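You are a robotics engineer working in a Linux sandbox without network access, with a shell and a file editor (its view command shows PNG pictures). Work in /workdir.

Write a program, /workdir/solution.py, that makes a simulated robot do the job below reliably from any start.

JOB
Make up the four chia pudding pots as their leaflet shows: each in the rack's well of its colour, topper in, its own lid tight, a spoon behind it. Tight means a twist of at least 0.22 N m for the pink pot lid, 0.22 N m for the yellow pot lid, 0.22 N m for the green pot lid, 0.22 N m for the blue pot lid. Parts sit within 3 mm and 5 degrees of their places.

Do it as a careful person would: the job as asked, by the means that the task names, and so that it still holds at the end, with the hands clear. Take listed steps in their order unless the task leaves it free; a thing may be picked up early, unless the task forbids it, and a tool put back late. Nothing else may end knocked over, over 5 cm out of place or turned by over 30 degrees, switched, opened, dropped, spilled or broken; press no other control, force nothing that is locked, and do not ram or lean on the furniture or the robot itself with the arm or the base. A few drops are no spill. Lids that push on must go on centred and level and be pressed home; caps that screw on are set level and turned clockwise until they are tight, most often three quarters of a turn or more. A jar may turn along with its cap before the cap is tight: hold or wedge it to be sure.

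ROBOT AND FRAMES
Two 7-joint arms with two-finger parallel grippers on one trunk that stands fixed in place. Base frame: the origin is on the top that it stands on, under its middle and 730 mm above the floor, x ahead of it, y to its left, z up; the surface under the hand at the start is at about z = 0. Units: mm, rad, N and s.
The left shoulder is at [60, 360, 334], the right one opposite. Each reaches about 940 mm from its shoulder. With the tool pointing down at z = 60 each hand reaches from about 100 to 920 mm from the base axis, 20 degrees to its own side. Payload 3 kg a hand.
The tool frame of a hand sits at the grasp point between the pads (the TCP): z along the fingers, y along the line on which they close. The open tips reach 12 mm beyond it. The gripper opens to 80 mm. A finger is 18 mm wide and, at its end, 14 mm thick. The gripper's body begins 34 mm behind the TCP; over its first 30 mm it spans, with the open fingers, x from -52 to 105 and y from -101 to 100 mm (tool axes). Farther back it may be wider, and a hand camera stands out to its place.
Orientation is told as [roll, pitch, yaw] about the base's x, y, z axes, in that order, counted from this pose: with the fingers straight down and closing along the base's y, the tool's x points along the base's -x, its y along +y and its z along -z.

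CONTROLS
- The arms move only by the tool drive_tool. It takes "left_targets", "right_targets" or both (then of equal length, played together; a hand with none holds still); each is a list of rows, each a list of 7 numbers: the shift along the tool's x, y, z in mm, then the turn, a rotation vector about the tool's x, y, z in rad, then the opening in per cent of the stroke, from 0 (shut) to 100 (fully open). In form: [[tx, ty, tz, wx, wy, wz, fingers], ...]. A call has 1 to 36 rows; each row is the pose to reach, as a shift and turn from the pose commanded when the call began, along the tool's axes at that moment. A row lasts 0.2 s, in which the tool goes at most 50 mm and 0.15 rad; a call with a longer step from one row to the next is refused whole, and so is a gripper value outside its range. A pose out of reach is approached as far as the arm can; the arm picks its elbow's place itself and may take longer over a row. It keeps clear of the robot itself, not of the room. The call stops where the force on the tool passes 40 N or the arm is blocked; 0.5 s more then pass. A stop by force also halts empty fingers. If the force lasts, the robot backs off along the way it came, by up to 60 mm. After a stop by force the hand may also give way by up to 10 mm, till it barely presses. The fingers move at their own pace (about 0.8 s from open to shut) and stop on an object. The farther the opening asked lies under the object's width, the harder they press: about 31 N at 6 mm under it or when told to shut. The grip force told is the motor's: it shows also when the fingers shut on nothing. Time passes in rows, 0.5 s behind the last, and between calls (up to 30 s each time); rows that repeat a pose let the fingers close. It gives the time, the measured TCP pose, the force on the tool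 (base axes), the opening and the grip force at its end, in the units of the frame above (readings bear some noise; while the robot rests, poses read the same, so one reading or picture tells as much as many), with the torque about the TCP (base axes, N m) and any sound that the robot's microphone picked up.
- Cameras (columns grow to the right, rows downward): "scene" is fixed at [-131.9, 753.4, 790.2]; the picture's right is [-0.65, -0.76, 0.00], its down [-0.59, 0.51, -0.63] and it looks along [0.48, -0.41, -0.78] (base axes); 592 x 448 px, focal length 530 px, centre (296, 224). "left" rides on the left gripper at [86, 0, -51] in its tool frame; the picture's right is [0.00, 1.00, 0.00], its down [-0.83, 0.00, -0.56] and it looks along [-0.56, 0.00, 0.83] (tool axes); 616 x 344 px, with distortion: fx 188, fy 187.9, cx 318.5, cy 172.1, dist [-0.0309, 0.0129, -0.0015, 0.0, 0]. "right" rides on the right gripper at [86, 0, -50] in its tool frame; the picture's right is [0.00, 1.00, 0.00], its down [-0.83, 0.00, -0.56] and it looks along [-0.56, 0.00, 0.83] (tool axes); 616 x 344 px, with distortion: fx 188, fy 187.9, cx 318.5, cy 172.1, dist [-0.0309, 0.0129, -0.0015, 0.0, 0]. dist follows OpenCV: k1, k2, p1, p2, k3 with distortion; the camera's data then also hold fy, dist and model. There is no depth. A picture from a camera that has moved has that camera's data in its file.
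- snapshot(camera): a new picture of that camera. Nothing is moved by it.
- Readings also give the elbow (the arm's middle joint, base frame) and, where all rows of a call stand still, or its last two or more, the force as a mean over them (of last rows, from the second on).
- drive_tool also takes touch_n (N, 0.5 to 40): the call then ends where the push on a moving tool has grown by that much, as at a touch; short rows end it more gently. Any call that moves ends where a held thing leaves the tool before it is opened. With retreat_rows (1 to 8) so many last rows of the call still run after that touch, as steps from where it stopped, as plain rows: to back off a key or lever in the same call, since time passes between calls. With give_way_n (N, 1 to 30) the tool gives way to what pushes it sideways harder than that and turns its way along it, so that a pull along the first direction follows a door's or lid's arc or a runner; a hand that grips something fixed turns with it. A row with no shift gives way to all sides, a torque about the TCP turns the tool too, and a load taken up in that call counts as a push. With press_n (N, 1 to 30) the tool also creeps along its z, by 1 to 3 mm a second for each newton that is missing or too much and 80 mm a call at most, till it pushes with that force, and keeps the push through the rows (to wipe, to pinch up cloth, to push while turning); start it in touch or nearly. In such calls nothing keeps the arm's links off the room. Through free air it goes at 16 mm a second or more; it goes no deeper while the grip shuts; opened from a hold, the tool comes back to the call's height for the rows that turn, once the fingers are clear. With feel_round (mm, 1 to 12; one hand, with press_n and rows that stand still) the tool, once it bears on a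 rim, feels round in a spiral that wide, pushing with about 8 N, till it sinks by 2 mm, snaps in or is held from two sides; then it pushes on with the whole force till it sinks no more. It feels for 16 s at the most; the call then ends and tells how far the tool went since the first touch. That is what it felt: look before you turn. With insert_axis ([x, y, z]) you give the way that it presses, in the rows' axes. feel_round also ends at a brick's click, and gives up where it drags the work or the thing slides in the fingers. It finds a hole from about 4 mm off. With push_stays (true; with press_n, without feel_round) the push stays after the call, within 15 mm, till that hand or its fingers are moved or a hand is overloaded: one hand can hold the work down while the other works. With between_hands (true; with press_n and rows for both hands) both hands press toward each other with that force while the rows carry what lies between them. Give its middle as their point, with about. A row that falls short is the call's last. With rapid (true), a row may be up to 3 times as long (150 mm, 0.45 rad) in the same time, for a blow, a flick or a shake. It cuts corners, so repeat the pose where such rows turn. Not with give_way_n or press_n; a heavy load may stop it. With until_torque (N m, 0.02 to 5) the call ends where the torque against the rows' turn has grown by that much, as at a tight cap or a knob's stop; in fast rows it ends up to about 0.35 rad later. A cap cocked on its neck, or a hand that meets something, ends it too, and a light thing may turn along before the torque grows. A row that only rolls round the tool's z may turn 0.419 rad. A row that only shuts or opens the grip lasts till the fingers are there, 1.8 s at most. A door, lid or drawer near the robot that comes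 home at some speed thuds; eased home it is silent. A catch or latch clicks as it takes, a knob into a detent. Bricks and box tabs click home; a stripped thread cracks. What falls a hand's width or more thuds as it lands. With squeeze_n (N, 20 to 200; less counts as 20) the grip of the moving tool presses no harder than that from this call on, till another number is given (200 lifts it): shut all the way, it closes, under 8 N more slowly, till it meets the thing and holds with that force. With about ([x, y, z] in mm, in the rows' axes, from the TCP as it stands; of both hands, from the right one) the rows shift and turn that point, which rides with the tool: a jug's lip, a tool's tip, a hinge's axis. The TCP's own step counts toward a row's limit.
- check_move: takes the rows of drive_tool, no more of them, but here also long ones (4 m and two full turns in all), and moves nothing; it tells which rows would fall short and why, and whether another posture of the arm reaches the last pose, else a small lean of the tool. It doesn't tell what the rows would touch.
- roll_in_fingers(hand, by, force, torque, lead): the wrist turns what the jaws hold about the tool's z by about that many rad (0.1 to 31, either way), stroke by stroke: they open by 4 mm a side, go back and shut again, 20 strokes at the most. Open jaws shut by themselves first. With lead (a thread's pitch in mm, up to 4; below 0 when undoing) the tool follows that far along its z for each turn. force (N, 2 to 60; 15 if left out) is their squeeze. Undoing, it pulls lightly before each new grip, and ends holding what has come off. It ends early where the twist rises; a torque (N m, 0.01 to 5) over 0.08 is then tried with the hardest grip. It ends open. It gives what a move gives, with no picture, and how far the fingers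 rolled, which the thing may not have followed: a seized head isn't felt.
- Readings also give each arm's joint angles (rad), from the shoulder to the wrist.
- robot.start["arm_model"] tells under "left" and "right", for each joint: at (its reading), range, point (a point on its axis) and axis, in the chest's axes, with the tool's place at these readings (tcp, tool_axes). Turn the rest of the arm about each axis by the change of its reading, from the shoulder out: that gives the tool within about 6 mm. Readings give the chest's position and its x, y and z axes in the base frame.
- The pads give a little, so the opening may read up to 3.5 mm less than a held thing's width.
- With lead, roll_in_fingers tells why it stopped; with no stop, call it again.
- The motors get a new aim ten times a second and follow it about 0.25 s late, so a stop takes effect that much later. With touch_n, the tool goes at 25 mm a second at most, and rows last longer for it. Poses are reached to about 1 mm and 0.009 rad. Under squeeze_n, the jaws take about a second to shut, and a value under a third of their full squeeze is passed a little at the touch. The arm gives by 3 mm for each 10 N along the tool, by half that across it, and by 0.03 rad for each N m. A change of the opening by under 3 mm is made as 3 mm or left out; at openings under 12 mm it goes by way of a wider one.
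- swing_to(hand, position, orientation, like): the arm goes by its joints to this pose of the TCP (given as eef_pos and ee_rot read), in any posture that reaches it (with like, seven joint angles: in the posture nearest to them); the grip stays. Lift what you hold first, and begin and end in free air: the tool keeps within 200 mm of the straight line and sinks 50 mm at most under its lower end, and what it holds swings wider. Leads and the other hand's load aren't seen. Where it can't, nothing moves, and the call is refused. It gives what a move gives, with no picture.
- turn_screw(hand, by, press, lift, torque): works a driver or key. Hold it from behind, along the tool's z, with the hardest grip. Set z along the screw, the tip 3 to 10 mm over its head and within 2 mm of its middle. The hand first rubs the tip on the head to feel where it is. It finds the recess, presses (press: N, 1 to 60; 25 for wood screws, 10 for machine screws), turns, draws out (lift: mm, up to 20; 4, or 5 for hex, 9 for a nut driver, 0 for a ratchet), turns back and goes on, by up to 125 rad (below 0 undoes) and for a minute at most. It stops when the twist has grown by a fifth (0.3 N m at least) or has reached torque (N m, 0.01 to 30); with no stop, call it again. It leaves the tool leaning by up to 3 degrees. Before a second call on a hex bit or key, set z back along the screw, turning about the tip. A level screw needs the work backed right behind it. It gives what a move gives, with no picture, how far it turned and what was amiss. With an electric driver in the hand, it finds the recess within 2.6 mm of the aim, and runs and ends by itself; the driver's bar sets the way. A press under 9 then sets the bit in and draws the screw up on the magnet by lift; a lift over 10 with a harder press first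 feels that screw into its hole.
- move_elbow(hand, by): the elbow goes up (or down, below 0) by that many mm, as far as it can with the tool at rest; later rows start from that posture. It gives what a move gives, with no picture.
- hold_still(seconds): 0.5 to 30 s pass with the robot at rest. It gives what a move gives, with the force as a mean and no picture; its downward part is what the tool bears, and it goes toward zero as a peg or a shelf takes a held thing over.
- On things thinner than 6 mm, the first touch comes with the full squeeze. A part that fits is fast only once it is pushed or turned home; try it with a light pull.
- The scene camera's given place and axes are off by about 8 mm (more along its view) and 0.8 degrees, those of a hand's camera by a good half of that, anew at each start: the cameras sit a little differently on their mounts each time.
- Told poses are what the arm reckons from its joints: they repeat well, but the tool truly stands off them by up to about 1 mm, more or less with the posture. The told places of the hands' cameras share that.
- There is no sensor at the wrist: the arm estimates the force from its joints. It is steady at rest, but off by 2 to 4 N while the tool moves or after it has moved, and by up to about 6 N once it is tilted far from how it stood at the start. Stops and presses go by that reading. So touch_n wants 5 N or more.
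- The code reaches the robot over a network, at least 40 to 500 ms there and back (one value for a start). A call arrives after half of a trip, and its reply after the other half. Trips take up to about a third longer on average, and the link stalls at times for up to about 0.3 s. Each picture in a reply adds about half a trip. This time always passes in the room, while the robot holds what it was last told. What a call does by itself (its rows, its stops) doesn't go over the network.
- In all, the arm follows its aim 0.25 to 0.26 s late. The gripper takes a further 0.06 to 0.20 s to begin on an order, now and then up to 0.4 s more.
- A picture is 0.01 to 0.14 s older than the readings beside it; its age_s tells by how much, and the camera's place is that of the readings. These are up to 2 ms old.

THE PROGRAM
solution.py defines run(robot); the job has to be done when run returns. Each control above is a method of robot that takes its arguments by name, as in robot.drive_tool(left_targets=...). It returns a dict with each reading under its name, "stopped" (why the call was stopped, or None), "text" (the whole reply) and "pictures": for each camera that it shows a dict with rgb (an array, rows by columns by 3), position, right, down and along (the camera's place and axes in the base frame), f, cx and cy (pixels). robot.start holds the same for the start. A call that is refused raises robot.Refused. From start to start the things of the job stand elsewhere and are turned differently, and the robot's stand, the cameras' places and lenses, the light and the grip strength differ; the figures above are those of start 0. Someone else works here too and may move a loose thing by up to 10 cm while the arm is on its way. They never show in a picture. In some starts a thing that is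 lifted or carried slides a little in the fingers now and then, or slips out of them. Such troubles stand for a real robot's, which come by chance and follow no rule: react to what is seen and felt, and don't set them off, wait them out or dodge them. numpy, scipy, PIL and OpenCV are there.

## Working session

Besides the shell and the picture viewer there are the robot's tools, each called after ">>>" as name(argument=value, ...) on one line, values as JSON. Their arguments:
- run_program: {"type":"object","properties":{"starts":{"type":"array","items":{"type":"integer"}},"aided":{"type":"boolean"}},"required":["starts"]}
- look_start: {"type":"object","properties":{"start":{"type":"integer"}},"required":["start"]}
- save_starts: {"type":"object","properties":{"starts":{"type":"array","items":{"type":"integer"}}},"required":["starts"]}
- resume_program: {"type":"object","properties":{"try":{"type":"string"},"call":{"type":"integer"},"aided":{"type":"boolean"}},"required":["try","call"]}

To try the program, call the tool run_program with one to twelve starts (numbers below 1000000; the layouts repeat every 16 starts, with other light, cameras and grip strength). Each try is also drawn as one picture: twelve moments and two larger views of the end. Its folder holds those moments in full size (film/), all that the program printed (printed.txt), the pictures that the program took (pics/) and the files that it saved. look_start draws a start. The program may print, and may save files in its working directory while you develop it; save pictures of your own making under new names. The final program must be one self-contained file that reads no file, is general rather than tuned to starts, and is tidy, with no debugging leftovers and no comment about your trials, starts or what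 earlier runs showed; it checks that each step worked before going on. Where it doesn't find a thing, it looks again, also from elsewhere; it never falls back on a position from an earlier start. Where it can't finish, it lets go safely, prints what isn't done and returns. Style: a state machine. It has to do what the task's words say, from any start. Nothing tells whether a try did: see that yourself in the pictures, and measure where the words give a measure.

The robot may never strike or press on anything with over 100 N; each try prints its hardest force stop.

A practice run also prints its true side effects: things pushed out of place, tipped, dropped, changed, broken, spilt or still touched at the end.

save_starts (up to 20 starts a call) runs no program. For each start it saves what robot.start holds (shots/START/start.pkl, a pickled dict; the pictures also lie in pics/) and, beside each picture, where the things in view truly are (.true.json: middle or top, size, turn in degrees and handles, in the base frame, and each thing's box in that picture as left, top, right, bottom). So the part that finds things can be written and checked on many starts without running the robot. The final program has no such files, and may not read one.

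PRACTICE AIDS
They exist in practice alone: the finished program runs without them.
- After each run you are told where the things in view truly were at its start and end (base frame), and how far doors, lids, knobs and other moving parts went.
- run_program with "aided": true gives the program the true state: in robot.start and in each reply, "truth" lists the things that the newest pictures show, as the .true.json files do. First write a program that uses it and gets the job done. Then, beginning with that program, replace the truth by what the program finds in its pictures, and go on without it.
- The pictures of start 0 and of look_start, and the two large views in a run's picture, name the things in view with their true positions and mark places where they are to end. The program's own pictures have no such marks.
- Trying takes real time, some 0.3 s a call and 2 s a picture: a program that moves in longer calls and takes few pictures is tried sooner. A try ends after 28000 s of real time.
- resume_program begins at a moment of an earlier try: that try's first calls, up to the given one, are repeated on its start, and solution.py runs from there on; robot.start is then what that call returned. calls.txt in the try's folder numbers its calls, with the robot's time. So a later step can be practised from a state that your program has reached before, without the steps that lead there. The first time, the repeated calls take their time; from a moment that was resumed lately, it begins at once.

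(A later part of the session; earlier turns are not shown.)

```bash
cd /workdir && cat src/d_shapes.py
```

```text
# ---------------------------------------------------------------------------------------------
# The things of the job. A shape's origin is the middle of its foot.
# ---------------------------------------------------------------------------------------------

COLOURS = ("pink", "yellow", "green", "blue")
TOPPING = {"pink": "strawberry", "yellow": "granola", "green": "strawberry", "blue": "granola"}

RACK_DEPTH, RACK_LENGTH, DECK_TOP, RAIL_TOP, RAIL_FRONT = 102.0, 340.0, 20.0, 40.0, 31.0
WELL_X, WELL_PITCH, WELL_RADIUS, WELL_FLOOR = -15.0, 86.0, 27.2, 5.2
HOLE_X, HOLE_RADIUS = 41.0, 4.1
POT_RADIUS, POT_HEIGHT, BAND_FOOT, BAND_TOP = 27.1, 78.0, 29.3, 51.4
TOPPER_RADIUS, TOPPER_HEIGHT, TOPPER_RIM, TOPPING_TOP = 26.0, 25.5, 25.2, 18.0
LID_RADIUS, LID_HEIGHT, LID_TOP_RADIUS, LID_WINDOW = 29.45, 27.5, 28.65, 21.65
THREAD_TURN, THREAD_DEPTH = rad(450), 5.0
COMB_LENGTH, COMB_FLOOR, RIDGE_X, RIDGE_TOP, RIDGE_WIDTH = 180.0, 3.5, 30.7, 20.0, 6.0
SPOON_LENGTH, HANDLE_RADIUS, BOWL_LENGTH, BOWL_WIDTH = 119.0, 3.5, 36.5, 24.0
SPOON_PITCH, SPOON_FOOT, SPOON_REST = 46.0, -43.5, 19.5


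def spokes(count):
    angles = (np.arange(count) + 0.5) * math.tau / count
    return np.stack([np.cos(angles), np.sin(angles), np.zeros(count)], -1)


def circle(centre, radius, inward, cue, count=72):
    """A level circle whose cue lies 'inside', 'outside', 'above' or 'below' it."""
    out = spokes(count)
    sides = {"inside": -out, "outside": out, "above": out * 0 + UP, "below": out * 0 - UP}
    return Edge(centre + radius * out, np.cross(UP, out), sides[inward], cue)


def segment(start, end, inward, cue, spacing=3.0):
    count = max(2, int(norm(end - start) / spacing))
    points = start + np.linspace(0.06, 0.94, count)[:, None] * (end - start)
    return Edge(points, np.tile(unit(end - start), (count, 1)), np.tile(inward, (count, 1)), cue)


def facing(edge, eye):
    """For a circle about the z axis: the cosine at which the wall under each point faces the eye."""
    sight = (eye - edge.points)[:, :2]
    out = edge.points[:, :2] / np.linalg.norm(edge.points[:, :2], axis=1, keepdims=True)
    return (sight * out).sum(1) / np.linalg.norm(sight, axis=1)


def flanks(radius, foot, top, eye, cue):
    """The two lines that bound a cylinder about the z axis, as the eye sees it."""
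    away = norm(eye[:2])
    if away < radius + 0.25 * abs(eye[2] - top):
        return []
    outs = [heading(math.atan2(eye[1], eye[0]) + side * math.acos(radius / away)) for side in (-1, 1)]
    return [segment(radius * out + foot * UP, radius * out + top * UP, -out, cue, 1.5) for out in outs]


def block_outline(front, back, half_length, top, eye, cue, sides):
    """A block's outline against the table: the foot of each side in view, else its top edge."""
    edges = []
    walls = {"f": (vec(front, -half_length, 0), vec(front, half_length, 0), vec(-1, 0, 0)),
             "b": (vec(back, -half_length, 0), vec(back, half_length, 0), vec(1, 0, 0)),
             "l": (vec(front, half_length, 0), vec(back, half_length, 0), vec(0, 1, 0)),
             "r": (vec(front, -half_length, 0), vec(back, -half_length, 0), vec(0, -1, 0))}
    for start, end, out in (walls[side] for side in sides):
        beyond = (eye - start) @ out / max(eye[2], 1)
        if beyond > 0.25:
            edges.append(segment(start, end, UP, cue, 4))
        elif beyond < -0.02:
            edges.append(segment(start + top * UP, end + top * UP, -out, cue, 4))
    return edges


def hidden(points, eye, foot, radius, height):
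    """Which of some points an upright cylinder hides from an eye above it."""
    start, sight = points - foot, eye - points
    nearest = -(start * sight)[:, :2].sum(1) / (sight[:, :2] ** 2).sum(1)
    share = np.clip(nearest, np.maximum(-start[:, 2], 0) / sight[:, 2], (height - start[:, 2]) / sight[:, 2])
    return (share >= 0) & (np.linalg.norm((start + share[:, None] * sight)[:, :2], axis=1) < radius)


def from_rectangle(x, y, depth, length):
    return np.maximum(np.abs(x) - depth / 2, np.abs(y) - length / 2)


@dataclass
class Block:
    """Room that is taken, from the table up to a top: a rectangle, grown by a radius."""
    place: np.ndarray
    top: float
    radius: float = 0.0
    half: tuple = (0.0, 0.0)
    yaw: float = 0.0

    def distance(self, points):
        over = np.abs((points - self.place) @ rot_z(self.yaw)[:, :2]) - self.half
        beside = np.linalg.norm(np.maximum(over, 0), axis=-1) + np.minimum(over.max(-1), 0) - self.radius
        above = points[..., 2] - self.top
        return np.hypot(np.maximum(beside, 0), np.maximum(above, 0)) + np.minimum(np.maximum(beside, above), 0)


class Shape:
    """A thing with a pose.

    outline(eye) gives its edges as seen from a point in its own frame. template(x, y) gives, for
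    the coarse search over its turns, (cue, height, distance outside the area that shows the cue at
    that height). Twins are the turns that the template does not tell apart.
    """
    turns, twins, radius = (0.0,), (0.0,), 0.0
    spread = vec(4, 4, 0, 0, 0, 0)

    def __init__(self, name):
        self.name, self.place, self.axes = name, np.zeros(3), np.eye(3)

    @property
    def yaw(self):
        return yaw_of(self.axes)

    def point(self, local):
        return self.place + local @ self.axes.T

    def take(self, fit):
        self.place, self.axes = fit.place, fit.axes

    def matches(self, pictures, fit):
        """Whether what has this shape's outline in a fitted pose is also of its kind."""
        return True


class Part(Shape):
    """A thing to be put in place.

    It reads a width between the pads and is held with the fingertips so far over its foot. On the
    way down its foot is guided from the height of entry on, and comes to rest at that of its seat.
    """
    height = width = tips = entry = seat = 0.0
    tolerance, rests = 5.0, (0,)
    play, leeway = vec(3, 1.5, 3, 0, 0.04, 0), vec(2, 2, 4, 0.03, 0.03, 0)

    def __init__(self, name, kind):
        super().__init__(name)
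        self.kind, self.moves = kind, 0

    def body(self):
        """Points on its surface, in its own frame."""
        return np.vstack([self.radius * spokes(20) + z * UP for z in (0, self.height / 2, self.height)])

    def blocks(self):
        return [Block(self.place, self.place[2] + self.height, self.radius)]


class Pot(Part):
    radius, height, width = POT_RADIUS, POT_HEIGHT, 53.5
    tips, entry, seat = 50.0, DECK_TOP, 6.0

    @property
    def cue(self):
        """The band's colour; the pudding's brown bleeds into the pink one."""
        return "rose" if self.kind == "pink" else self.kind

    def outline(self, eye):
        arcs = [circle(z * UP, POT_RADIUS, side, self.cue, 96) for z, side in ((BAND_FOOT, "above"), (BAND_TOP, "below"))]
        return [arc.where(facing(arc, eye) > 0.25) for arc in arcs]

    def template(self, x, y):
        outside = np.hypot(x, y) - POT_RADIUS
        return [(self.kind, BAND_FOOT, outside), (self.kind, BAND_TOP, -outside)]


class FallenPot(Part):
    """A pot on its side. The origin lies under the middle of its band, and its x points to the mouth."""
    radius, width, tips, neck = POT_RADIUS, Pot.width, 15.0, 21.0
    turns, twins, spread = np.radians(np.arange(0, 180, 15)), (0.0, math.pi), vec(4, 4, 0, 0, 0, 0.2)
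    foot, tipped = vec(-(BAND_FOOT + BAND_TOP) / 2, 0, POT_RADIUS), rot_y(math.pi / 2)

    def __init__(self, pot):
        super().__init__(f"fallen {pot.name}", pot.kind)
        self.pot = pot

    def posed_pot(self):
        self.pot.place, self.pot.axes = self.point(self.foot), self.axes @ self.tipped
        return self.pot

    def outline(self, eye):
        eye = (eye - self.foot) @ self.tipped
        edges = self.pot.outline(eye) + flanks(POT_RADIUS, BAND_FOOT, BAND_TOP, eye, self.pot.cue)
        return [edge.moved(self.foot, self.tipped) for edge in edges]

    def matches(self, pictures, fit):
        """The end with the pudding is redder than the empty neck."""
        ends = [fit.place + np.array(list(product(side * np.arange(20, 33, 3), range(-12, 13, 4), [38]))) @ fit.axes.T
                for side in (-1, 1)]
        pudding, neck = (np.concatenate([p.sample(p.chroma()[..., 0], end) for p in pictures]) for end in ends)
        return min(len(pudding), len(neck)) > 10 and np.median(pudding) > np.median(neck)

    def template(self, x, y):
        return [(self.kind, 1.5 * POT_RADIUS, from_rectangle(x, y, BAND_TOP - BAND_FOOT, 2 * POT_RADIUS))]

    def body(self):
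        return self.foot + self.pot.body() @ self.tipped.T

    def blocks(self):
        return [Block(self.place, self.place[2] + 2 * POT_RADIUS, 0, (POT_HEIGHT / 2, POT_RADIUS), self.yaw)]


class Topper(Part):
    radius, height, width = TOPPER_RADIUS, TOPPER_HEIGHT, 50.5
    tips, entry, seat = 14.0, 84.0, 71.3

    def outline(self, eye):
        return [circle(TOPPER_HEIGHT * UP, TOPPER_RIM, "inside", "ridge")]

    def matches(self, pictures, fit):
        points = fit.place + np.vstack([radius * spokes(12) for radius in (5, 10)]) + TOPPING_TOP * UP
        red, brown = (np.concatenate([p.sample(p.shade(cue), points) for p in pictures]) for cue in ("red", "brown"))
        return len(red) > 0 and (red if self.kind == "strawberry" else brown).mean() > 0.5

    def template(self, x, y):
        return [(cue, TOPPER_HEIGHT, np.abs(np.hypot(x, y) - TOPPER_RIM) - 2) for cue in ("light", "grey")]


class Lid(Part):
    radius, height, width = LID_RADIUS, LID_HEIGHT, 58.4
    tips, entry, seat, tolerance = 6.0, 97.0, 77.0, 4.0

    def outline(self, eye):
        foot = circle(0 * UP, LID_RADIUS, "above", self.kind)
        top = circle(LID_HEIGHT * UP, LID_TOP_RADIUS, "inside", self.kind)
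        return [foot.where(facing(foot, eye) > 0.15), top.where(facing(top, eye) < -0.1),
                circle(LID_HEIGHT * UP, LID_WINDOW, "outside", self.kind, 48),
                *flanks(LID_RADIUS, 0, LID_HEIGHT - 2, eye, self.kind)]

    def template(self, x, y):
        r = np.hypot(x, y)
        return [(self.kind, 0.0, r - LID_RADIUS), (self.kind, LID_HEIGHT, r - LID_TOP_RADIUS),
                (self.kind, LID_HEIGHT, LID_WINDOW - r)]


class Spoon(Part):
    """Its z runs from the handle's end to the bowl, and its hollow faces its -x."""
    radius, height, width = BOWL_WIDTH / 2, SPOON_LENGTH, 6.9
    entry, seat, rests = RAIL_TOP, 29.0, (0, 8, 16, 24)
    spread, play = vec(2, 2, 0, 0, 0, 0), vec(0.2, 1.5, 2, 0.02, 0, 0)
    leeway = vec(2, 2, 4, 0.06, 0.06, 0)

    def __init__(self, slot):
        super().__init__("spoon", "spoon")
        self.slot = slot

    def stand(self, foot, axes):
        self.slot, self.place, self.axes = None, foot, rot_z(yaw_of(axes))

    def outline(self, eye):
        bowl = spokes(40)
        out = np.stack([0 * bowl[:, 0], bowl[:, 1], bowl[:, 0]], -1)
        size = vec(0, BOWL_WIDTH, BOWL_LENGTH) / 2
        rim = Edge((SPOON_LENGTH - size[2]) * UP + out * size, np.cross(vec(1, 0, 0), out) * size / 15, -out, "any")
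        end = circle(0 * UP, HANDLE_RADIUS, "above", "any", 24)
        return [*flanks(HANDLE_RADIUS, 2, SPOON_LENGTH - BOWL_LENGTH - 4, eye, "any"), rim.where(bowl[:, 0] > -0.8),
                end.where(facing(end, eye) * np.sign(eye[2]) > 0.6)]

    def body(self):
        return np.array([(0, y, z) for z in np.linspace(0, SPOON_LENGTH, 13) for y in (-4, 4)])

    def blocks(self):
        return [Block(point, point[2] + 4, self.radius if z > SPOON_LENGTH - BOWL_LENGTH else HANDLE_RADIUS)
                for z in np.linspace(4, SPOON_LENGTH - 8, 8) for point in [self.point(z * UP)]]


class Rack(Shape):
    """Its x points from the wells to the spoons' rail, its y to the pink end."""
    turns = np.radians(np.arange(-30, 31, 3))
    spread = vec(8, 8, 0, 0, 0, 0.03)

    def __init__(self):
        super().__init__("rack")
        self.contents = {colour: [] for colour in COLOURS}

    @staticmethod
    def well(colour):
        return vec(WELL_X, WELL_PITCH * (1.5 - COLOURS.index(colour)), WELL_FLOOR)

    def inside(self):
        return sum(self.contents.values(), [])

    def hole(self, colour):
        return vec(HOLE_X, self.well(colour)[1], RAIL_TOP)

    def seat(self, part, colour):
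        """Where a part's foot comes to rest, in the rack's frame."""
        return at_height(self.hole(colour) if isinstance(part, Spoon) else self.well(colour), part.seat)

    def take(self, fit):
        inside = [(part, self.axes.T @ (part.place - self.place), self.axes.T @ part.axes) for part in self.inside()]
        self.place, self.axes = at_height(fit.place, 0), fit.axes
        for part, place, axes in inside:
            part.place, part.axes = self.point(place), self.axes @ axes

    def outline_round(self, focus, radius):
        """The outline function of a part of the rack only."""
        def outline(eye):
            return [edge.where(np.linalg.norm((edge.points - focus)[:, :2], axis=1) < radius)
                    for edge in self.outline(eye)]
        return outline

    def outline(self, eye):
        edges = block_outline(-RACK_DEPTH / 2, RAIL_FRONT, RACK_LENGTH / 2, DECK_TOP, eye, "white", "flr")
        edges += block_outline(RAIL_FRONT, RACK_DEPTH / 2, RACK_LENGTH / 2, RAIL_TOP, eye, "white", "blr")
        edges += [circle(self.hole(colour), HOLE_RADIUS, "outside", "white", 16) for colour in COLOURS]
        for colour in (c for c in COLOURS if not self.contents[c]):
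            middle = self.well(colour)
            for z, other in ((DECK_TOP, WELL_FLOOR), (WELL_FLOOR, DECK_TOP)):
                ring = circle(at_height(middle, z), WELL_RADIUS, "inside", colour, 48)
                passing = ring.points + (eye - ring.points) * (other - z) / (eye[2] - z)
                edges.append(ring.where(np.linalg.norm((passing - middle)[:, :2], axis=1) < WELL_RADIUS - 1.5))
        for colour, parts in self.contents.items():
            for part in parts[:2 if len(parts) == 2 else 1]:
                seat = self.seat(part, colour)
                edges += [edge.moved(seat) for edge in part.outline(eye - seat)]
        for colour, part in ((colour, part) for colour in COLOURS for part in self.contents[colour][:3]):
            body = self.seat(part, colour) - THREAD_DEPTH * UP, part.radius - 1.5, part.height + THREAD_DEPTH
            edges = [edge.where(~hidden(edge.points, eye, *body)) for edge in edges]
        return edges

    def template(self, x, y):
        parts = [("grey", DECK_TOP, from_rectangle(x, y, RACK_DEPTH, RACK_LENGTH))]
        for colour in COLOURS:
            z = WELL_FLOOR + BAND_FOOT if self.contents[colour] else (WELL_FLOOR + DECK_TOP) / 2
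            parts.append((colour, z, np.hypot(x - WELL_X, y - self.well(colour)[1]) - WELL_RADIUS + 2))
        return parts

    def blocks(self):
        rail = (RACK_DEPTH / 2 - RAIL_FRONT) / 2
        return [Block(self.place, DECK_TOP, 0, (RACK_DEPTH / 2, RACK_LENGTH / 2), self.yaw),
                Block(self.point(vec(RAIL_FRONT + rail, 0, 0)), RAIL_TOP, 0, (rail, RACK_LENGTH / 2), self.yaw)]


class Comb(Shape):
    """The spoons lie across its two ridges, their bowls toward its x."""
    turns = np.radians(np.arange(-45, 46, 3))
    spread = vec(6, 6, 0, 0, 0, 0.05)

    def __init__(self):
        super().__init__("spoon comb")
        self.spoons = [Spoon(slot) for slot in range(4)]

    def take(self, fit):
        super().take(fit)
        for spoon in self.spoons:
            spoon.place = self.point(vec(SPOON_FOOT, SPOON_PITCH * (1.5 - spoon.slot), SPOON_REST))
            spoon.axes = self.axes @ rot_y(math.pi / 2)

    @staticmethod
    def from_handles(y):
        return np.abs(np.abs(np.abs(y) - SPOON_PITCH) - SPOON_PITCH / 2) - HANDLE_RADIUS

    def outline(self, eye):
        edges = block_outline(RIDGE_WIDTH - RIDGE_X, RIDGE_X - RIDGE_WIDTH, COMB_LENGTH / 2, COMB_FLOOR, eye, "slate", "lr")
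        for middle in (-RIDGE_X, RIDGE_X):
            for side in (-1, 1):
                x = middle + side * RIDGE_WIDTH / 2
                edge = segment(vec(x, -COMB_LENGTH / 2, RIDGE_TOP), vec(x, COMB_LENGTH / 2, RIDGE_TOP), vec(-side, 0, 0), "white")
                edges.append(edge.where(self.from_handles(edge.points[:, 1]) > 5))
        return edges

    def template(self, x, y):
        return [("slate", RIDGE_TOP / 2, from_rectangle(x, y, 2 * RIDGE_X + RIDGE_WIDTH, COMB_LENGTH)),
                ("brown", SPOON_REST, np.where(np.abs(x) < RIDGE_X, self.from_handles(y), np.inf))]

    def blocks(self):
        return [Block(self.point(vec(side * RIDGE_X, 0, 0)), RIDGE_TOP, 0,
                      (RIDGE_WIDTH / 2, COMB_LENGTH / 2), self.yaw) for side in (-1, 1)]
```

```bash
cd /workdir && cat src/e_room.py
```

```text
# ---------------------------------------------------------------------------------------------
# The room, and poses of the hand in it
# ---------------------------------------------------------------------------------------------

VOXEL, VOXEL_ORIGIN, VOXEL_COUNTS = 10.0, vec(-100, -700, 5), (95, 160, 40)
CLUTTER_TOP, OVERHANGS_FROM = 310.0, 650.0
YAWS = np.radians(np.arange(0, 360, 10))
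LEANS = np.radians([0, 8, 16, 24, 32, 40, 48, 55])
HEIGHTS = (130, 160, 190, 220, 250, 295, 340)
LANES = (None, 400, 330, 480)
LIFT, HOVER, ABOVE = 30.0, 65.0, 45.0
FULL_POT_TOP, EASY = 100.0, 25.0
STEADY_LEAN = rad(50)  # beyond this a round part tends to swing in the fingers
SPOON_LEAN, SPOON_GRIP = rad(36), 57.5
TURNING_LEANS, RIGHTING_LEANS, SHALLOW = LEANS[:5], LEANS[5:], 8.0


def box_points(*spans):
    """Points on the faces of a box, given by its spans along x, y and z."""
    ticks = [np.linspace(low, high, math.ceil((high - low) / 13) + 1) for low, high in spans]
    grid = np.stack(np.meshgrid(*ticks, indexing="ij"), -1)
    on_face = np.ones(grid.shape[:3], bool)
    on_face[1:-1, 1:-1, 1:-1] = False
    return grid[on_face]


HAND_BODY = np.vstack([box_points((-20, 20), (-101, 101), (-108, -35)), box_points((-26, 26), (-60, 60), (-108, -64)),
                       box_points((-52, -30), (-17, 17), (-82, -46)), box_points((20, 75), (-12, 12), (-100, -72)),
                       box_points((75, 113), (-15, 15), (-83, -50)),
                       *(46 * spokes(16) + z * UP for z in range(-240, -114, 25))])
FINGER = np.array([(x, y, z) for x in (-10, 0, 10) for joint in FINGER_PARTS for y, z in joint + ((22, -14),)])


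def hand_points(opening):
    finger = FINGER + (0, opening / 2, 0)
    return np.vstack([HAND_BODY, finger, finger * (1, -1, 1)])


def tip_drop(lean):
    """How far the lowest corner of a fingertip lies under the TCP."""
    return 12 * math.cos(lean) + 9 * abs(math.sin(lean))


@dataclass
class Seat:
    """Where a part's foot is to rest, how high over that it is brought, what it is put onto, and its yaw if any."""
    place: np.ndarray
    rise: float = LIFT
    near: tuple = ()
    yaw: float = None


class Room:
    """What stands on the table: the robot's own bases, the things of the job, and other clutter."""

    def __init__(self, arms):
        self.rack, self.comb, self.parts, self.barred = Rack(), Comb(), [], []
        self.kit = [*(Lid(f"{colour} lid", colour) for colour in COLOURS),
                    *(Pot(f"{colour} pot", colour) for colour in COLOURS),
                    *(Topper(f"{TOPPING[colour]} topper", TOPPING[colour]) for colour in COLOURS)]
        self.bases = [Block(np.zeros(3), 1000, 60)]
        for arm in arms:
            self.bases += [Block(at_height(arm.shoulder, 0), top, radius) for top, radius in ((155, 86), (400, 60))]
        self.clutter = VOXEL_ORIGIN[2] + VOXEL * np.indices(VOXEL_COUNTS)[2] - CLUTTER_TOP

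    def blocks(self, ignore=()):
        shapes = (shape for shape in (self.rack, self.comb, *self.parts) if shape not in ignore)
        return self.bases + [block for shape in shapes for block in shape.blocks()]

    def seat_for(self, part, colour):
        near = [] if isinstance(part, Spoon) else self.rack.contents[colour]
        return Seat(self.rack.point(self.rack.seat(part, colour)), part.entry - part.seat + ABOVE, near)

    def later(self, part=None):
        """The room with four full pots in the rack, and without the parts that go in before a given one."""
        room = copy.copy(self)
        room.bases = self.bases + [Block(self.rack.point(self.rack.well(c)), FULL_POT_TOP, LID_RADIUS) for c in COLOURS]
        gone = {Pot: Pot, Topper: (Pot, Topper), Lid: Part}.get(type(part), ())
        room.parts = [other for other in self.parts if not isinstance(other, gone)]
        return room

    def bare_spots(self, arms):
        """Places on the table, between things that stand on it and so not beyond its edge, the roomiest first."""
        known = np.array([thing.place[:2] for thing in (self.rack, self.comb, *self.parts, *self.bases)])
        spots = np.array(list(product(*(np.arange(low, high, 30) for low, high in zip(known.min(0), known.max(0))), [1])))
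        spots = spots[Delaunay(known).find_simplex(spots[:, :2]) >= 0]
        room = [block.distance(spots) for block in self.blocks()] + [self.from_clutter(spots)]
        room += [np.linalg.norm((spots - arm.shoulder)[:, :2], axis=1) - 200 for arm in arms]
        room = np.min(room, axis=0)
        chosen = []
        for k in np.argsort(-room):
            if room[k] > LID_RADIUS + 15 and all(norm(spots[k] - other) > 50 for other in chosen):
                chosen.append(at_height(spots[k], 0))
        return chosen[:16]

    def carve(self, pictures):
        """Take as clutter the room that no picture sees through to the bare table.

        Over a bare spot all is taken to be free, except by the wall, from which things may jut out.
        """
        voxels = VOXEL_ORIGIN + VOXEL * np.moveaxis(np.indices(VOXEL_COUNTS), 0, -1)
        low = voxels[:, :, :int(CLUTTER_TOP / VOXEL)]
        free = np.zeros(low.shape[:3], bool)
        for picture in pictures:
            for part in self.parts:
                picture.hide(part.point(part.body()))
            table = cv2.erode(picture.shade("brown") * picture.clear, np.ones((3, 3)))
            free |= look_up(table, picture.project(low)) > 0.5
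        taken = np.zeros(VOXEL_COUNTS, bool)
        taken[:, :, :low.shape[2]] = np.logical_and.accumulate(~free, axis=2) | (~free & (low[..., 0] > OVERHANGS_FROM))
        taken[:, :, low.shape[2]:] = voxels[:, :, low.shape[2]:, 0] > OVERHANGS_FROM
        for block in self.blocks():
            taken[block.distance(voxels[:, :, 0]) < 25] = False
        outside, inside = ndimage.distance_transform_edt(~taken), ndimage.distance_transform_edt(taken)
        self.clutter = VOXEL * np.where(taken, 0.5 - inside, outside - 0.5)

    def from_clutter(self, points):
        cells = np.moveaxis((points - VOXEL_ORIGIN) / VOXEL, -1, 0)
        return ndimage.map_coordinates(self.clutter, cells, order=1, mode="nearest")

    def clearance(self, points, ignore=()):
        """The least distance from some points to what is known to stand about."""
        points = points.reshape(-1, 3)
        middle = points.mean(0)
        extent = np.linalg.norm(points - middle, axis=1).max()
        near = [block for block in self.blocks(ignore) if block.distance(middle) < extent + 30]
        return min([30.0, points[:, 2].min() + 8] + [block.distance(points).min() for block in near])

    def cost(self, arm, places, axes, opening, ignore=(), least_margin=2):
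        """How awkward it is for a hand to pass through some places in one orientation."""
        margin = min(arm.margin(place, axes) for place in places)
        if margin < least_margin:
            return math.inf
        cloud = np.array(places)[:, None] + hand_points(opening) @ axes.T
        free = self.clearance(cloud, ignore)
        if free < 1.5:
            return math.inf
        crowding = np.maximum(18 - self.from_clutter(cloud), 0)
        return (0.2 * max(0.0, 30 - margin) + 0.25 * max(0.0, 14 - free) ** 2
                + 0.5 * crowding.max() + 2 * math.sqrt(crowding.sum() / 12) + 0.3 * arm.intrusion(places[0], axes))

    def route(self, arm, start, point, yaw, lean, load, lane):
        """The least height at which a hand and its load pass all in their way (or infinity), and the poses.

        Where the route begins or ends close to clutter, it only has to draw away from it.
        """
        body = hand_points(arm.opening)[::2]
        if load is not None:
            body = np.vstack([body, load.points()])
        things = [block for block in self.blocks([load and load.part]) if block.top < HEIGHTS[-1]]
        ends = np.array([place + body @ axes.T for place, axes in (start, (point, attitude(yaw, lean)))])
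        room_at_ends = self.from_clutter(ends) - 2

        def passes(place, axes):
            cloud = place + body @ axes.T
            wanted = (room_at_ends + 0.2 * np.linalg.norm((cloud - ends)[..., :2], axis=-1)).min(0)
            return ((self.from_clutter(cloud) > np.minimum(wanted, 12)).all()
                    and all(block.distance(cloud).min() > 20 for block in things))

        for height in HEIGHTS:
            up, across, down = arm.arc(start, point, yaw, lean, height, lane)
            if all(passes(*pose) for pose in across):
                return height, up + across + down
        return math.inf, up + across + down

    def way_to(self, arm, point, yaw, lean, load=None, before=(), after=()):
        """A route that the arm can follow between some poses before and after it, or None. Loads go low."""
        routes = [self.route(arm, before[-1] if before else arm.pose, point, yaw, lean, load, lane) for lane in LANES]
        routes.sort(key=lambda route: route[0] if load else route[0] == math.inf)
        return next((way for _, way in routes if arm.can_follow(before, way, after)), None)


@dataclass
class Load:
    """A part in a hand, and its pose in the tool's axes."""
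    part: Part
    place: np.ndarray
    axes: np.ndarray

    @classmethod
    def of(cls, part, tool_place, tool_axes):
        return cls(part, tool_axes.T @ (part.place - tool_place), tool_axes.T @ part.axes)

    @property
    def lean(self):
        """The hand's lean at which the part is upright."""
        return math.atan2(self.axes[0, 2], -self.axes[2, 2])

    def points(self):
        return self.place + self.part.body() @ self.axes.T

    def tool_pose(self, foot, yaw):
        axes = attitude(yaw, self.lean)
        return foot - axes @ self.place, axes


@dataclass
class Grip:
    """A way to take a part."""
    cost: float
    arm: Arm
    part: Part
    yaw: float
    lean: float
    raised: float = 0.0

    @property
    def axes(self):
        return attitude(self.yaw, self.lean)

    @property
    def rights(self):
        """Whether it takes a fallen pot by the neck, so as to stand it up."""
        return isinstance(self.part, FallenPot) and self.lean in RIGHTING_LEANS

    @property
    def opening(self):
        return min(self.part.width + 19, FULL_OPENING)

    def places(self):
        """The TCP's places on the way in: where it hovers, over the part, and round it."""
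        if isinstance(self.part, Spoon):
            point = self.part.point(SPOON_GRIP * UP) + 1.2 * UP
        else:
            height = self.part.tips + self.raised + tip_drop(self.lean)
            point = self.part.point(vec(FallenPot.neck * self.rights, 0, height))
        return [point + LIFT * UP - HOVER * self.axes[:, 2], point + LIFT * UP, point]

    def load(self, pose=None):
        """The part as it lies in the hand, which is in the planned pose unless another is given."""
        return Load.of(self.part.posed_pot() if self.rights else self.part, *(pose or (self.places()[-1], self.axes)))

    def lookout(self):
        """Where the hand waits to look: a leaning camera sees a pot's band only from the side."""
        aside = 90 if isinstance(self.part, Pot) and self.lean > 0 else 0
        return self.places()[0] + aside * self.axes[:, 1]

    def likeness(self, point, axes):
        """From 0 to 1, how nearly the hand takes up the room that it does in another pose."""
        apart = 1 - np.abs((self.axes * axes).sum(0)[1:])
        return math.exp(-6 * apart.sum() - (norm(self.places()[-1] - point) / 40) ** 2)


def seat_yaws(room, arm, load, seat):
    """The costs of the yaws at which a load can be lowered to a seat, least first."""
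    options = []
    for yaw in YAWS if seat.yaw is None else [seat.yaw - yaw_of(attitude(0, load.lean) @ load.axes)]:
        point, axes = load.tool_pose(seat.place, yaw)
        places = [point + up * UP for up in (0, 20, seat.rise)]
        cost = room.cost(arm, places, axes, load.part.width + 12, [load.part, *seat.near])
        options.append((cost + abs(arm.swivel(point, yaw)), yaw))
    return sorted(option for option in options if option[0] < math.inf)


def takes_for(room, arm, part, lean):
    """The grips at one lean by which a hand can take a part, best first."""
    yaws, raises, ignore = YAWS, [0.0], [part]
    if isinstance(part, Spoon):
        yaws, ignore = [yaw_of(part.axes, 2)], [part, room.comb]
    if isinstance(part, FallenPot):
        yaws, raises = ([part.yaw], raises) if lean in RIGHTING_LEANS else ([part.yaw, part.yaw + math.pi], [0.0, SHALLOW])
    leaning = 20 * lean + 10 * (lean > STEADY_LEAN)
    grips = [Grip(leaning + abs(arm.swivel(part.place, yaw)) + 3 * raised, arm, part, yaw, lean, raised)
             for yaw, raised in product(yaws, raises)]
    for grip in grips:
        grip.cost += room.cost(arm, [grip.lookout(), *grip.places()], grip.axes, grip.opening, ignore)
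        grip.cost += 40 * sum(grip.likeness(*pose) for pose in room.barred)
    return sorted((grip for grip in grips if grip.cost < math.inf), key=lambda grip: grip.cost)


def grips_for(room, arms, part, seat):
    """The grips by which a part can be taken and then put on a seat, best first."""
    grips, leans = [], [SPOON_LEAN] if isinstance(part, Spoon) else LEANS
    if isinstance(part, FallenPot):
        leans = RIGHTING_LEANS if seat.yaw is None else TURNING_LEANS
    for lean, arm in product(leans, arms):
        if len(grips) > 3 and 20 * lean > grips[3].cost:
            break
        seats = None
        for grip in takes_for(room, arm, part, lean)[:12:3 if seat.yaw is None else 1]:
            if seats is None or seat.yaw is not None:
                seats = seat_yaws(room, arm, grip.load(), seat)
            grips += [replace(grip, cost=grip.cost + cost) for cost, _ in seats[:1]]
        grips.sort(key=lambda grip: grip.cost)
    return grips


def effort(room, arms, part, leans=LEANS):
    """The cost of the best grip for a part, counting all easy grips alike."""
    least = math.inf
    for lean, arm in product(leans, arms):
        if least > EASY:
            least = min([least] + [grip.cost for grip in takes_for(room, arm, part, lean)])
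    return max(least, EASY)


def hemmed_in(room, arms, part):
    """Whether a part will be awkward to take when its turn comes, and more so than it is now."""
    then = effort(room.later(part), arms, part)
    return then > EASY and then > effort(room, arms, part) + 4


def spots_for(room, arms, part):
    """Seats on the bare table from which a part will be easy to take when its turn comes."""
    later, moved = room.later(part), copy.copy(part)
    for spot in room.later().bare_spots(arms):
        moved.place = spot
        if effort(later, arms, moved) <= EASY:
            yield Seat(spot)


def remedies(room, arms, fallen):
    """Moves, as (extra cost, part, seat): stand a fallen pot up, lay it down better, or take a neighbour away."""
    rest, moved = copy.copy(room), copy.copy(fallen)
    rest.parts = [part for part in room.parts if part is not fallen]
    upright = Pot(fallen.pot.name, fallen.kind)
    stands = [room.seat_for(upright, fallen.kind), *islice(spots_for(rest, arms, upright), 4)]
    yield from ((0, fallen, seat) for seat in stands)

    beds = []
    for spot, yaw in product(rest.bare_spots(arms), YAWS[::3]):
        moved.place, moved.axes = spot, rot_z(yaw)
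        if norm(spot - fallen.place) + 80 * abs(wrap(yaw - fallen.yaw)) > 40 and rest.clearance(moved.point(moved.body())) > 5:
            beds.append((effort(rest, arms, moved, RIGHTING_LEANS), Seat(spot, yaw=yaw)))
    for _, bed in sorted(beds, key=lambda option: option[0])[:12]:
        moved.place, moved.axes = bed.place, rot_z(bed.yaw)
        costs = [grip.cost for seat in stands[:2] for grip in grips_for(rest, arms, moved, seat)]
        if costs:
            yield min(costs) + 15, fallen, bed

    for part in rest.parts:
        gap = fallen.blocks()[0].distance(part.place + UP) - part.radius
        if gap < 25 and not isinstance(part, (Spoon, FallenPot)) and part not in room.rack.inside():
            yield from ((70 + gap, part, spot) for spot in islice(spots_for(room, arms, part), 3))


@dataclass
class Sweep:
    """The yaws, from first to last, through which a hand can turn about a point's vertical."""
    cost: float
    arm: Arm
    lean: float
    first: float
    last: float

    @property
    def span(self):
        return abs(self.first - self.last)

    def point(self, tips):
        return tips + tip_drop(self.lean) * UP

    def poses(self, tips):
        return [(self.point(tips), attitude(yaw, self.lean)) for yaw in np.linspace(self.first, self.last, 9)]


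def sweeps_for(room, arms, tips, opening, ignore, leans):
    """The free clockwise sweeps of fingers whose tips are at a place, and parts of those."""
    sweeps = []
    for lean, arm in ((lean, arm) for lean in leans for arm in arms):
        yaws = arm.bearing(tips) + arm.outward * np.arange(*ROLL_RANGE, rad(5))
        places = [tips + (tip_drop(lean) + up) * UP for up in (0, 20, ABOVE)]
        costs = np.array([room.cost(arm, places, attitude(yaw, lean), opening, ignore, 6) for yaw in yaws])
        for run in ndimage.find_objects(ndimage.label(costs < 45)[0]):
            low, high = yaws[run].min(), yaws[run].max()
            sweeps += [Sweep(costs[run].mean(), arm, lean, high - (high - low) * early, low + (high - low) * late)
                       for early, late in ((0, 0), (0.15, 0.15), (0.5, 0), (0, 0.5), (0.35, 0.35))]
    return [sweep for sweep in sweeps if sweep.span > rad(25)]
```

```bash
cd /workdir && sed -n 1,380p src/f_job.py
```

```text
# ---------------------------------------------------------------------------------------------
# Looking about
# ---------------------------------------------------------------------------------------------

LOOKING_DOWN = rad(34)
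SURVEY_VIEWS = (("right", 390, -130), ("right", 390, 130), ("left", 390, 520), ("left", 390, 260))
SPARE_VIEWS = (("left", 450, 390), ("left", 330, 680), ("right", 450, 0), ("right", 420, -330))
SURVEY_SHIFTS = (0, 60, -60)
VIEW_YAWS, VIEW_LEANS = np.radians([-140, -40, 0, 40, 140, 180]), np.radians([-32, -16, 0, 16])
TABLE_MIDDLE, TABLE_HALF = vec(330, 170), vec(320, 620)
FOUND, STILL_THERE = 0.42, 0.4


class Crew:
    """The two arms in the room: one works while the other is parked, and both look for things."""

    def __init__(self, robot):
        self.arms = {side: Arm(robot, side) for side in ("right", "left")}
        self.room = Room(self.arms.values())
        self.parked = set()
        self.worker = self.load = None

    def travel(self, arm, point, yaw, lean):
        way = self.room.way_to(arm, point, yaw, lean, self.load)
        if way is None and self.load is None:
            arm.swing_home()
            way = self.room.way_to(arm, point, yaw, lean)
        if way is None:
            raise Trouble(f"the {arm.side} arm finds no way")
        arm.travel(way)

    def park(self, arm):
        if arm not in self.parked:
            self.travel(arm, arm.home, arm.bearing(arm.home), 0)
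            self.parked.add(arm)

    def make_way_for(self, arm):
        for other in self.arms.values():
            if other is not arm:
                self.park(other)
        self.parked.discard(arm)
        self.worker = arm

    def go(self, arm, point, yaw, lean):
        self.make_way_for(arm)
        self.travel(arm, point, yaw, lean)

    def view_from(self, side, x, y):
        arm = self.arms[side]
        self.go(arm, vec(x, y, 340), 0, LOOKING_DOWN)
        return arm.camera.snap()

    def views_of(self, place, away=180, leans=VIEW_LEANS):
        """Two pictures of a place, from so far away to different sides."""
        options, yaws, pictures = [], [], []
        for arm, yaw, lean in product(self.arms.values(), self.room.rack.yaw + VIEW_YAWS, leans):
            axes = attitude(yaw, lean)
            point = at_height(place - away * heading(yaw), 260) - axes @ arm.camera.seat[0]
            cost = self.room.cost(arm, [point], axes, FULL_OPENING, least_margin=8)
            options.append((cost + 10 * abs(lean) + 20 * (arm in self.parked), arm, point, yaw, lean))
        for cost, arm, point, yaw, lean in sorted(options, key=lambda option: option[0]):
            if len(pictures) < 2 and cost < math.inf and all(abs(wrap(yaw - taken)) > 1 for taken in yaws):
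                self.make_way_for(arm)
                arm.opening = FULL_OPENING
                way = self.room.way_to(arm, point, yaw, lean)
                if way:
                    arm.travel(way)
                    yaws.append(yaw)
                    pictures.append(arm.camera.snap())
        if not pictures:
            raise Trouble("no hand can go to look")
        return pictures

    def calibrate(self, arm, pictures):
        """Learn a camera's error and colour cast from the rack, seen from three sides."""
        rack, camera = self.room.rack, arm.camera
        for swivel in np.radians([-90, 0, 90]) - arm.outward * rad(25):
            options = []
            for along, lean in ((along, rad(lean)) for along in range(-130, 131, 20) for lean in (10, 20, 30)):
                point = rack.point(vec(20, along, 180))
                yaw = arm.bearing(point) + swivel
                axes = attitude(yaw, lean)
                merit = min(arm.margin(point, axes), 25) - 0.1 * abs(along) - 6 * lean - 0.2 * arm.intrusion(point, axes)
                options.append((merit, tuple(point), yaw, lean))
            _, point, yaw, lean = max(options)
            self.go(arm, vec(*point), yaw, lean)
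            pictures.append(camera.snap())
        own = [picture for picture in pictures if picture.camera is camera]
        fit = fit_shape(rack.outline, own, rack.place, rack.axes, rack.spread, (10, 8, 6, 4, 3, 2, 2), calibrate=True)
        if not fit.holds(0.5):
            raise Trouble(f"the {arm.side} camera does not show the rack where it was found")
        camera.error = fit.camera_error
        rack.take(fit)
        rail = rack.point(np.array([(HOLE_X, y + dy, RAIL_TOP) for y in (-86, 0, 86) for dy in range(-25, 26, 2)]))
        camera.cast += np.median(np.vstack([picture.sample(picture.chroma(), rail) for picture in own]), 0)
        for picture in own:
            picture.renew()

    def find(self, shape, pictures, centre=TABLE_MIDDLE, half_size=TABLE_HALF, least=FOUND):
        """Look for a thing that stands on the table, and take its pose. Tells whether it was found."""
        others = self.room.blocks([shape]) if isinstance(shape, Part) else []
        fits = []
        guesses = search(shape, pictures, centre, half_size, count=10 if others else 2)
        for place, axes in guesses + ([] if others else [(shape.place, shape.axes)]):
            if all(block.distance(place + UP) > shape.radius - 8 for block in others if block.top > 1):
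                fits += [fit_shape(shape.outline, pictures, place, rot_z(turn) @ axes, shape.spread) for turn in shape.twins]
        fits = [fit for fit in fits if fit.holds(least, 40) and shape.matches(pictures, fit)]
        if fits:
            shape.take(max(fits, key=lambda fit: fit.support * fit.count ** 0.25))
        return bool(fits)

    def confirm(self, shape, pictures):
        """Refine a thing's pose. Tells whether it still is about where it was."""
        fit = fit_shape(shape.outline, pictures, shape.place, shape.axes, shape.spread, (8, 5, 3, 2))
        there = fit.holds(STILL_THERE) and shape.matches(pictures, fit)
        if there:
            shape.take(fit)
        return there

    def locate_rack(self, pictures):
        if not self.find(self.room.rack, pictures, self.room.rack.place, vec(130, 130)):
            raise Trouble("the rack is not where it was")

    def find_rack(self, pictures, spare):
        rack = self.room.rack
        while not any(self.find(rack, [picture], least=0.4) for picture in pictures[::-1]):
            if not spare:
                raise Trouble("the rack is nowhere to be seen")
            pictures.append(self.view_from(*spare.pop(0)))
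        for side in ("left", "right"):
            if not self.arms[side].camera.error.any():
                self.calibrate(self.arms[side], pictures)
        self.confirm(rack, pictures)

    def survey(self, shift):
        """Find the rack and all that is not in it yet, from further places if need be."""
        room = self.room
        first, spare = ([(side, x, y + shift) for side, x, y in views] for views in (SURVEY_VIEWS, SPARE_VIEWS))
        pictures = [self.view_from(*view) for view in first]
        room.parts = room.rack.inside()
        room.carve(pictures)
        self.find_rack(pictures, spare)
        wanted = [room.comb] + [part for part in room.kit if part not in room.parts]
        while True:
            for shape in list(wanted):
                if self.find(shape, pictures):
                    wanted.remove(shape)
                    room.parts += [shape] if isinstance(shape, Part) else shape.spoons
            if not wanted or not spare:
                break
            room.carve(pictures)
            pictures += [self.view_from(*spare.pop(0)) for _ in spare[:2]]
            room.carve(pictures)
        room.parts += [fallen for fallen in (FallenPot(pot) for pot in wanted if isinstance(pot, Pot))
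                       if self.find(fallen, pictures)]
        room.carve(pictures)


# ---------------------------------------------------------------------------------------------
# The job
# ---------------------------------------------------------------------------------------------

class State(Enum):
    SURVEY = auto()
    STAND_UP = auto()
    MAKE_ROOM = auto()
    CHOOSE = auto()
    FETCH = auto()
    LAY_DOWN = auto()
    INSERT = auto()
    TIGHTEN = auto()
    TURN = auto()
    CHECK = auto()
    RELEASE = auto()
    SET_DOWN = auto()
    INSPECT = auto()
    FINISH = auto()
    END = auto()


@dataclass
class Step:
    """One thing to do for the pot of one colour. Stages are taken in the leaflet's order."""
    stage: int
    state: State
    shape: type
    colour: str
    text: str
    done: bool = False
    tries: int = 0


RECIPE = ((0, State.FETCH, Pot, "{} pot in its well"), (1, State.FETCH, Topper, "topper in the {} pot"),
          (2, State.FETCH, Lid, "{} lid on"), (2, State.TIGHTEN, Lid, "{} lid tight"),
          (3, State.FETCH, Spoon, "spoon behind the {} pot"), (3, State.TURN, Spoon, "spoon facing the {} pot"))
AFTER_TROUBLE = {State.SURVEY: State.SURVEY, State.CHECK: State.SURVEY, State.RELEASE: State.SET_DOWN,
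                 State.SET_DOWN: State.FINISH, State.INSPECT: State.CHOOSE, State.FINISH: State.END}
MOST_TRIES, MOST_SURVEYS, MOST_INSPECTIONS, MOST_MOVES, MOST_REMEDIES = 5, 15, 3, 2, 8
LIGHT_PUSH, MEDIUM_PUSH, _, FIRM_PUSH = PUSH_STEPS = (10.0, 18.0, 24.0, 29.0)
TIGHT_TWIST = 0.26
RUN_DOWN, LONGEST_STROKE, FIRM_STROKE = rad(470), rad(240), rad(45)
LID_OPENING, BOWL_OPENING, BOWL_TIPS, BOWL_THICKNESS = 70.0, 22.0, 95.5, 5.0
MOST_PECKS, PECK_AREA = 30, 1.3
ASIDE = np.radians([0, 45, -45, 90, -90])


class Job(Crew):
    def __init__(self, robot):
        super().__init__(robot)
        self.refused = robot.Refused
        self.steps = [Step(stage, state, shape, colour, text.format(colour))
                      for colour in COLOURS for stage, state, shape, text in RECIPE]
        self.step = self.grip = self.carried = self.spot = None
        self.surveys = self.inspections = 0

    def run(self):
        states = {State.SURVEY: self.look_round, State.STAND_UP: self.stand_up,
                  State.MAKE_ROOM: self.make_room, State.CHOOSE: self.choose,
                  State.FETCH: self.fetch, State.LAY_DOWN: self.lay_down, State.INSERT: self.insert,
                  State.TIGHTEN: self.tighten, State.TURN: self.turn, State.CHECK: self.check,
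                  State.RELEASE: self.release, State.SET_DOWN: self.set_down, State.INSPECT: self.inspect,
                  State.FINISH: self.finish}
        state = State.SURVEY
        while state is not State.END:
            try:
                state = states[state]()
            except (Trouble, self.refused) as trouble:
                print(f"{self.step.text if self.step else 'Looking round'}: {trouble}")
                state = AFTER_TROUBLE.get(state, State.RELEASE)

    def look_round(self):
        self.surveys += 1
        if self.surveys > MOST_SURVEYS:
            return State.FINISH
        self.survey(SURVEY_SHIFTS[(self.surveys - 1) % len(SURVEY_SHIFTS)])
        return State.STAND_UP

    def upcoming(self):
        """The next open step of each pot; a pot whose step has been given up is left as it is."""
        steps = [next((s for s in self.steps if s.colour == colour and not s.done), None) for colour in COLOURS]
        return [step for step in steps if step and step.tries < MOST_TRIES]

    def choose(self):
        if not self.upcoming():
            return State.INSPECT if self.inspections < MOST_INSPECTIONS else State.FINISH
        self.step = min(self.upcoming(), key=lambda step: (step.stage, step.tries, step.state is State.FETCH))
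        self.step.tries += 1
        self.grip = self.carried = None
        return self.step.state

    # -- Taking a part ------------------------------------------------------------------------

    def loose_parts(self):
        return [part for part in self.room.parts if part not in self.room.rack.inside()]

    def way_to_seat(self, arm, load, seat, before=()):
        """The yaw at which a hand can lower a load to a seat and the route there, or None."""
        for _, yaw in seat_yaws(self.room, arm, load, seat)[:12:2]:
            over, _ = load.tool_pose(seat.place + seat.rise * UP, yaw)
            down_and_up = [load.tool_pose(seat.place + up * UP, yaw) for up in (-4, ABOVE, 2 * ABOVE)]
            way = self.room.way_to(arm, over, yaw, load.lean, load, before, down_and_up)
            if way:
                return yaw, way
        return None

    def carry_to(self, seat):
        """Bring the load over a seat. Gives the hand's yaw there."""
        found = self.way_to_seat(self.grip.arm, self.load, seat)
        if not found:
            raise Trouble(f"the hand cannot bring the {self.load.part.name} to its place")
        self.grip.arm.travel(found[1])
        self.check_load()
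        return found[0]

    def approach(self, parts, seat):
        """Bring a hand to where it can take one of some parts and carry it to a seat. Tells whether one can."""
        grips = [grip for part in parts for grip in grips_for(self.room, self.arms.values(), part, seat)]
        for grip in sorted(grips, key=lambda g: g.cost + 2 * (g.arm in self.parked))[:16]:
            arm, poses = grip.arm, [(place, grip.axes) for place in grip.places()]
            self.make_way_for(arm)
            arm.opening = FULL_OPENING
            way = self.room.way_to(arm, grip.lookout(), grip.yaw, grip.lean, after=poses)
            if way:
                self.grip = grip
                arm.travel(way)
                if self.way_to_seat(arm, grip.load(), seat, poses + poses[::-1]):
                    return True
        return False

    def pick_up(self):
        grip = self.grip
        arm, part = grip.arm, grip.part
        picture = arm.camera.snap()
        if not self.confirm(self.room.comb if isinstance(part, Spoon) else part, [picture]):
            raise Trouble(f"the {part.name} is not where it was")
        if isinstance(part, Spoon):
            if not self.confirm(part, [picture]):
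                self.room.comb.spoons.remove(part)
                raise Trouble("the spoon is not in its slot")
            grip.yaw = yaw_of(part.axes, 2)
        if isinstance(part, FallenPot):
            grip.yaw += wrap(2 * (part.yaw - grip.yaw)) / 2
        hover, over, around = grip.places()
        arm.opening = grip.opening
        arm.move_to(hover, grip.axes)
        if arm.is_barred(over, grip.axes, 9) or arm.is_barred(around, grip.axes):
            raise Trouble(f"the fingers met something beside the {part.name}")
        arm.close_on(part.width, part.name)
        self.load = grip.load(arm.pose)
        self.carried = self.room.parts[self.room.parts.index(part)] = self.load.part
        arm.move([(over, grip.axes), (hover, grip.axes)])
        self.check_load()

    def fetch(self):
        step = self.step
        parts = [part for part in self.loose_parts() if isinstance(part, step.shape)
                 and part.kind in (step.colour, TOPPING[step.colour], "spoon")]
        if not parts:
            raise Trouble("the part has not been found")
        if not self.approach(parts, self.room.seat_for(parts[0], step.colour)):
            raise Trouble(f"no hand can take the {parts[0].name}")
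        self.pick_up()
        if self.grip.lean > STEADY_LEAN:
            spots = spots_for(self.room, self.arms.values(), self.load.part)
            self.spot = next((spot for spot in spots if self.way_to_seat(self.grip.arm, self.load, spot)), None)
            if self.spot:
                return State.LAY_DOWN
        return State.INSERT

    def stand_up(self):
        """Look at a fallen pot from above, and take up what has to be moved so that it stands again."""
        room, arms = self.room, self.arms.values()
        self.step = self.grip = self.carried = None
        for fallen in (part for part in room.parts if isinstance(part, FallenPot) and part.pot.moves < MOST_REMEDIES):
            fallen.pot.moves += 1
            if not self.find(fallen, self.views_of(fallen.place, 30, [LOOKING_DOWN]), fallen.place, vec(60, 60)):
                raise Trouble(f"the {fallen.name} is not where it was")
            moves = [(extra + grip.cost, part, seat) for extra, part, seat in remedies(room, arms, fallen)
                     for grip in grips_for(room, arms, part, seat)[:1]]
            for _, part, self.spot in sorted(moves, key=lambda move: move[0])[:8]:
                if self.approach([part], self.spot):
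                    if self.spot.place[2] > 0:
                        self.step = self.step_for(fallen.kind, Pot, State.FETCH)
                    self.pick_up()
                    return State.INSERT if self.step else State.LAY_DOWN
        return State.MAKE_ROOM

    def make_room(self):
        """Take up a part if the pots in the rack would be in the way of the hand that is to fetch it."""
        room, arms = self.room, self.arms.values()
        self.step = self.grip = self.carried = None
        parts = [part for part in self.loose_parts() if isinstance(part, (Topper, Lid)) and part.moves < MOST_MOVES]
        for part in sorted(parts, key=lambda p: p.moves):
            spots = spots_for(room, arms, part) if hemmed_in(room, arms, part) else ()
            self.spot = next((spot for spot in spots if grips_for(room, arms, part, spot)), None)
            if self.spot and self.approach([part], self.spot):
                part.moves += 1
                self.pick_up()
                return State.LAY_DOWN
        return State.CHOOSE

    def lay_down(self):
        """Put the load on a bare spot of the table, from which it is taken anew."""
        arm, part, yaw = self.grip.arm, self.load.part, self.carry_to(self.spot)
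        if self.grip.rights:
            self.measure_load(arm.camera.snap())
            yaw = self.carry_to(self.spot)
        arm.is_barred(*self.load.tool_pose(self.spot.place - UP, yaw))
        self.let_go()
        part.place, part.axes, self.carried = self.spot.place, rot_z(self.spot.yaw or 0), None
        if not self.find(part, [arm.camera.snap()], part.place, vec(40, 40)) and self.grip.rights:
            raise Trouble(f"the {part.name} does not stand")
        return State.CHOOSE if self.step else State.STAND_UP

    def holding(self):
        return self.load is not None and abs(self.grip.arm.width - self.load.part.width) < 4

    def check_load(self):
        if not self.holding():
            raise Trouble(f"the {self.load.part.name} has left the fingers")
```

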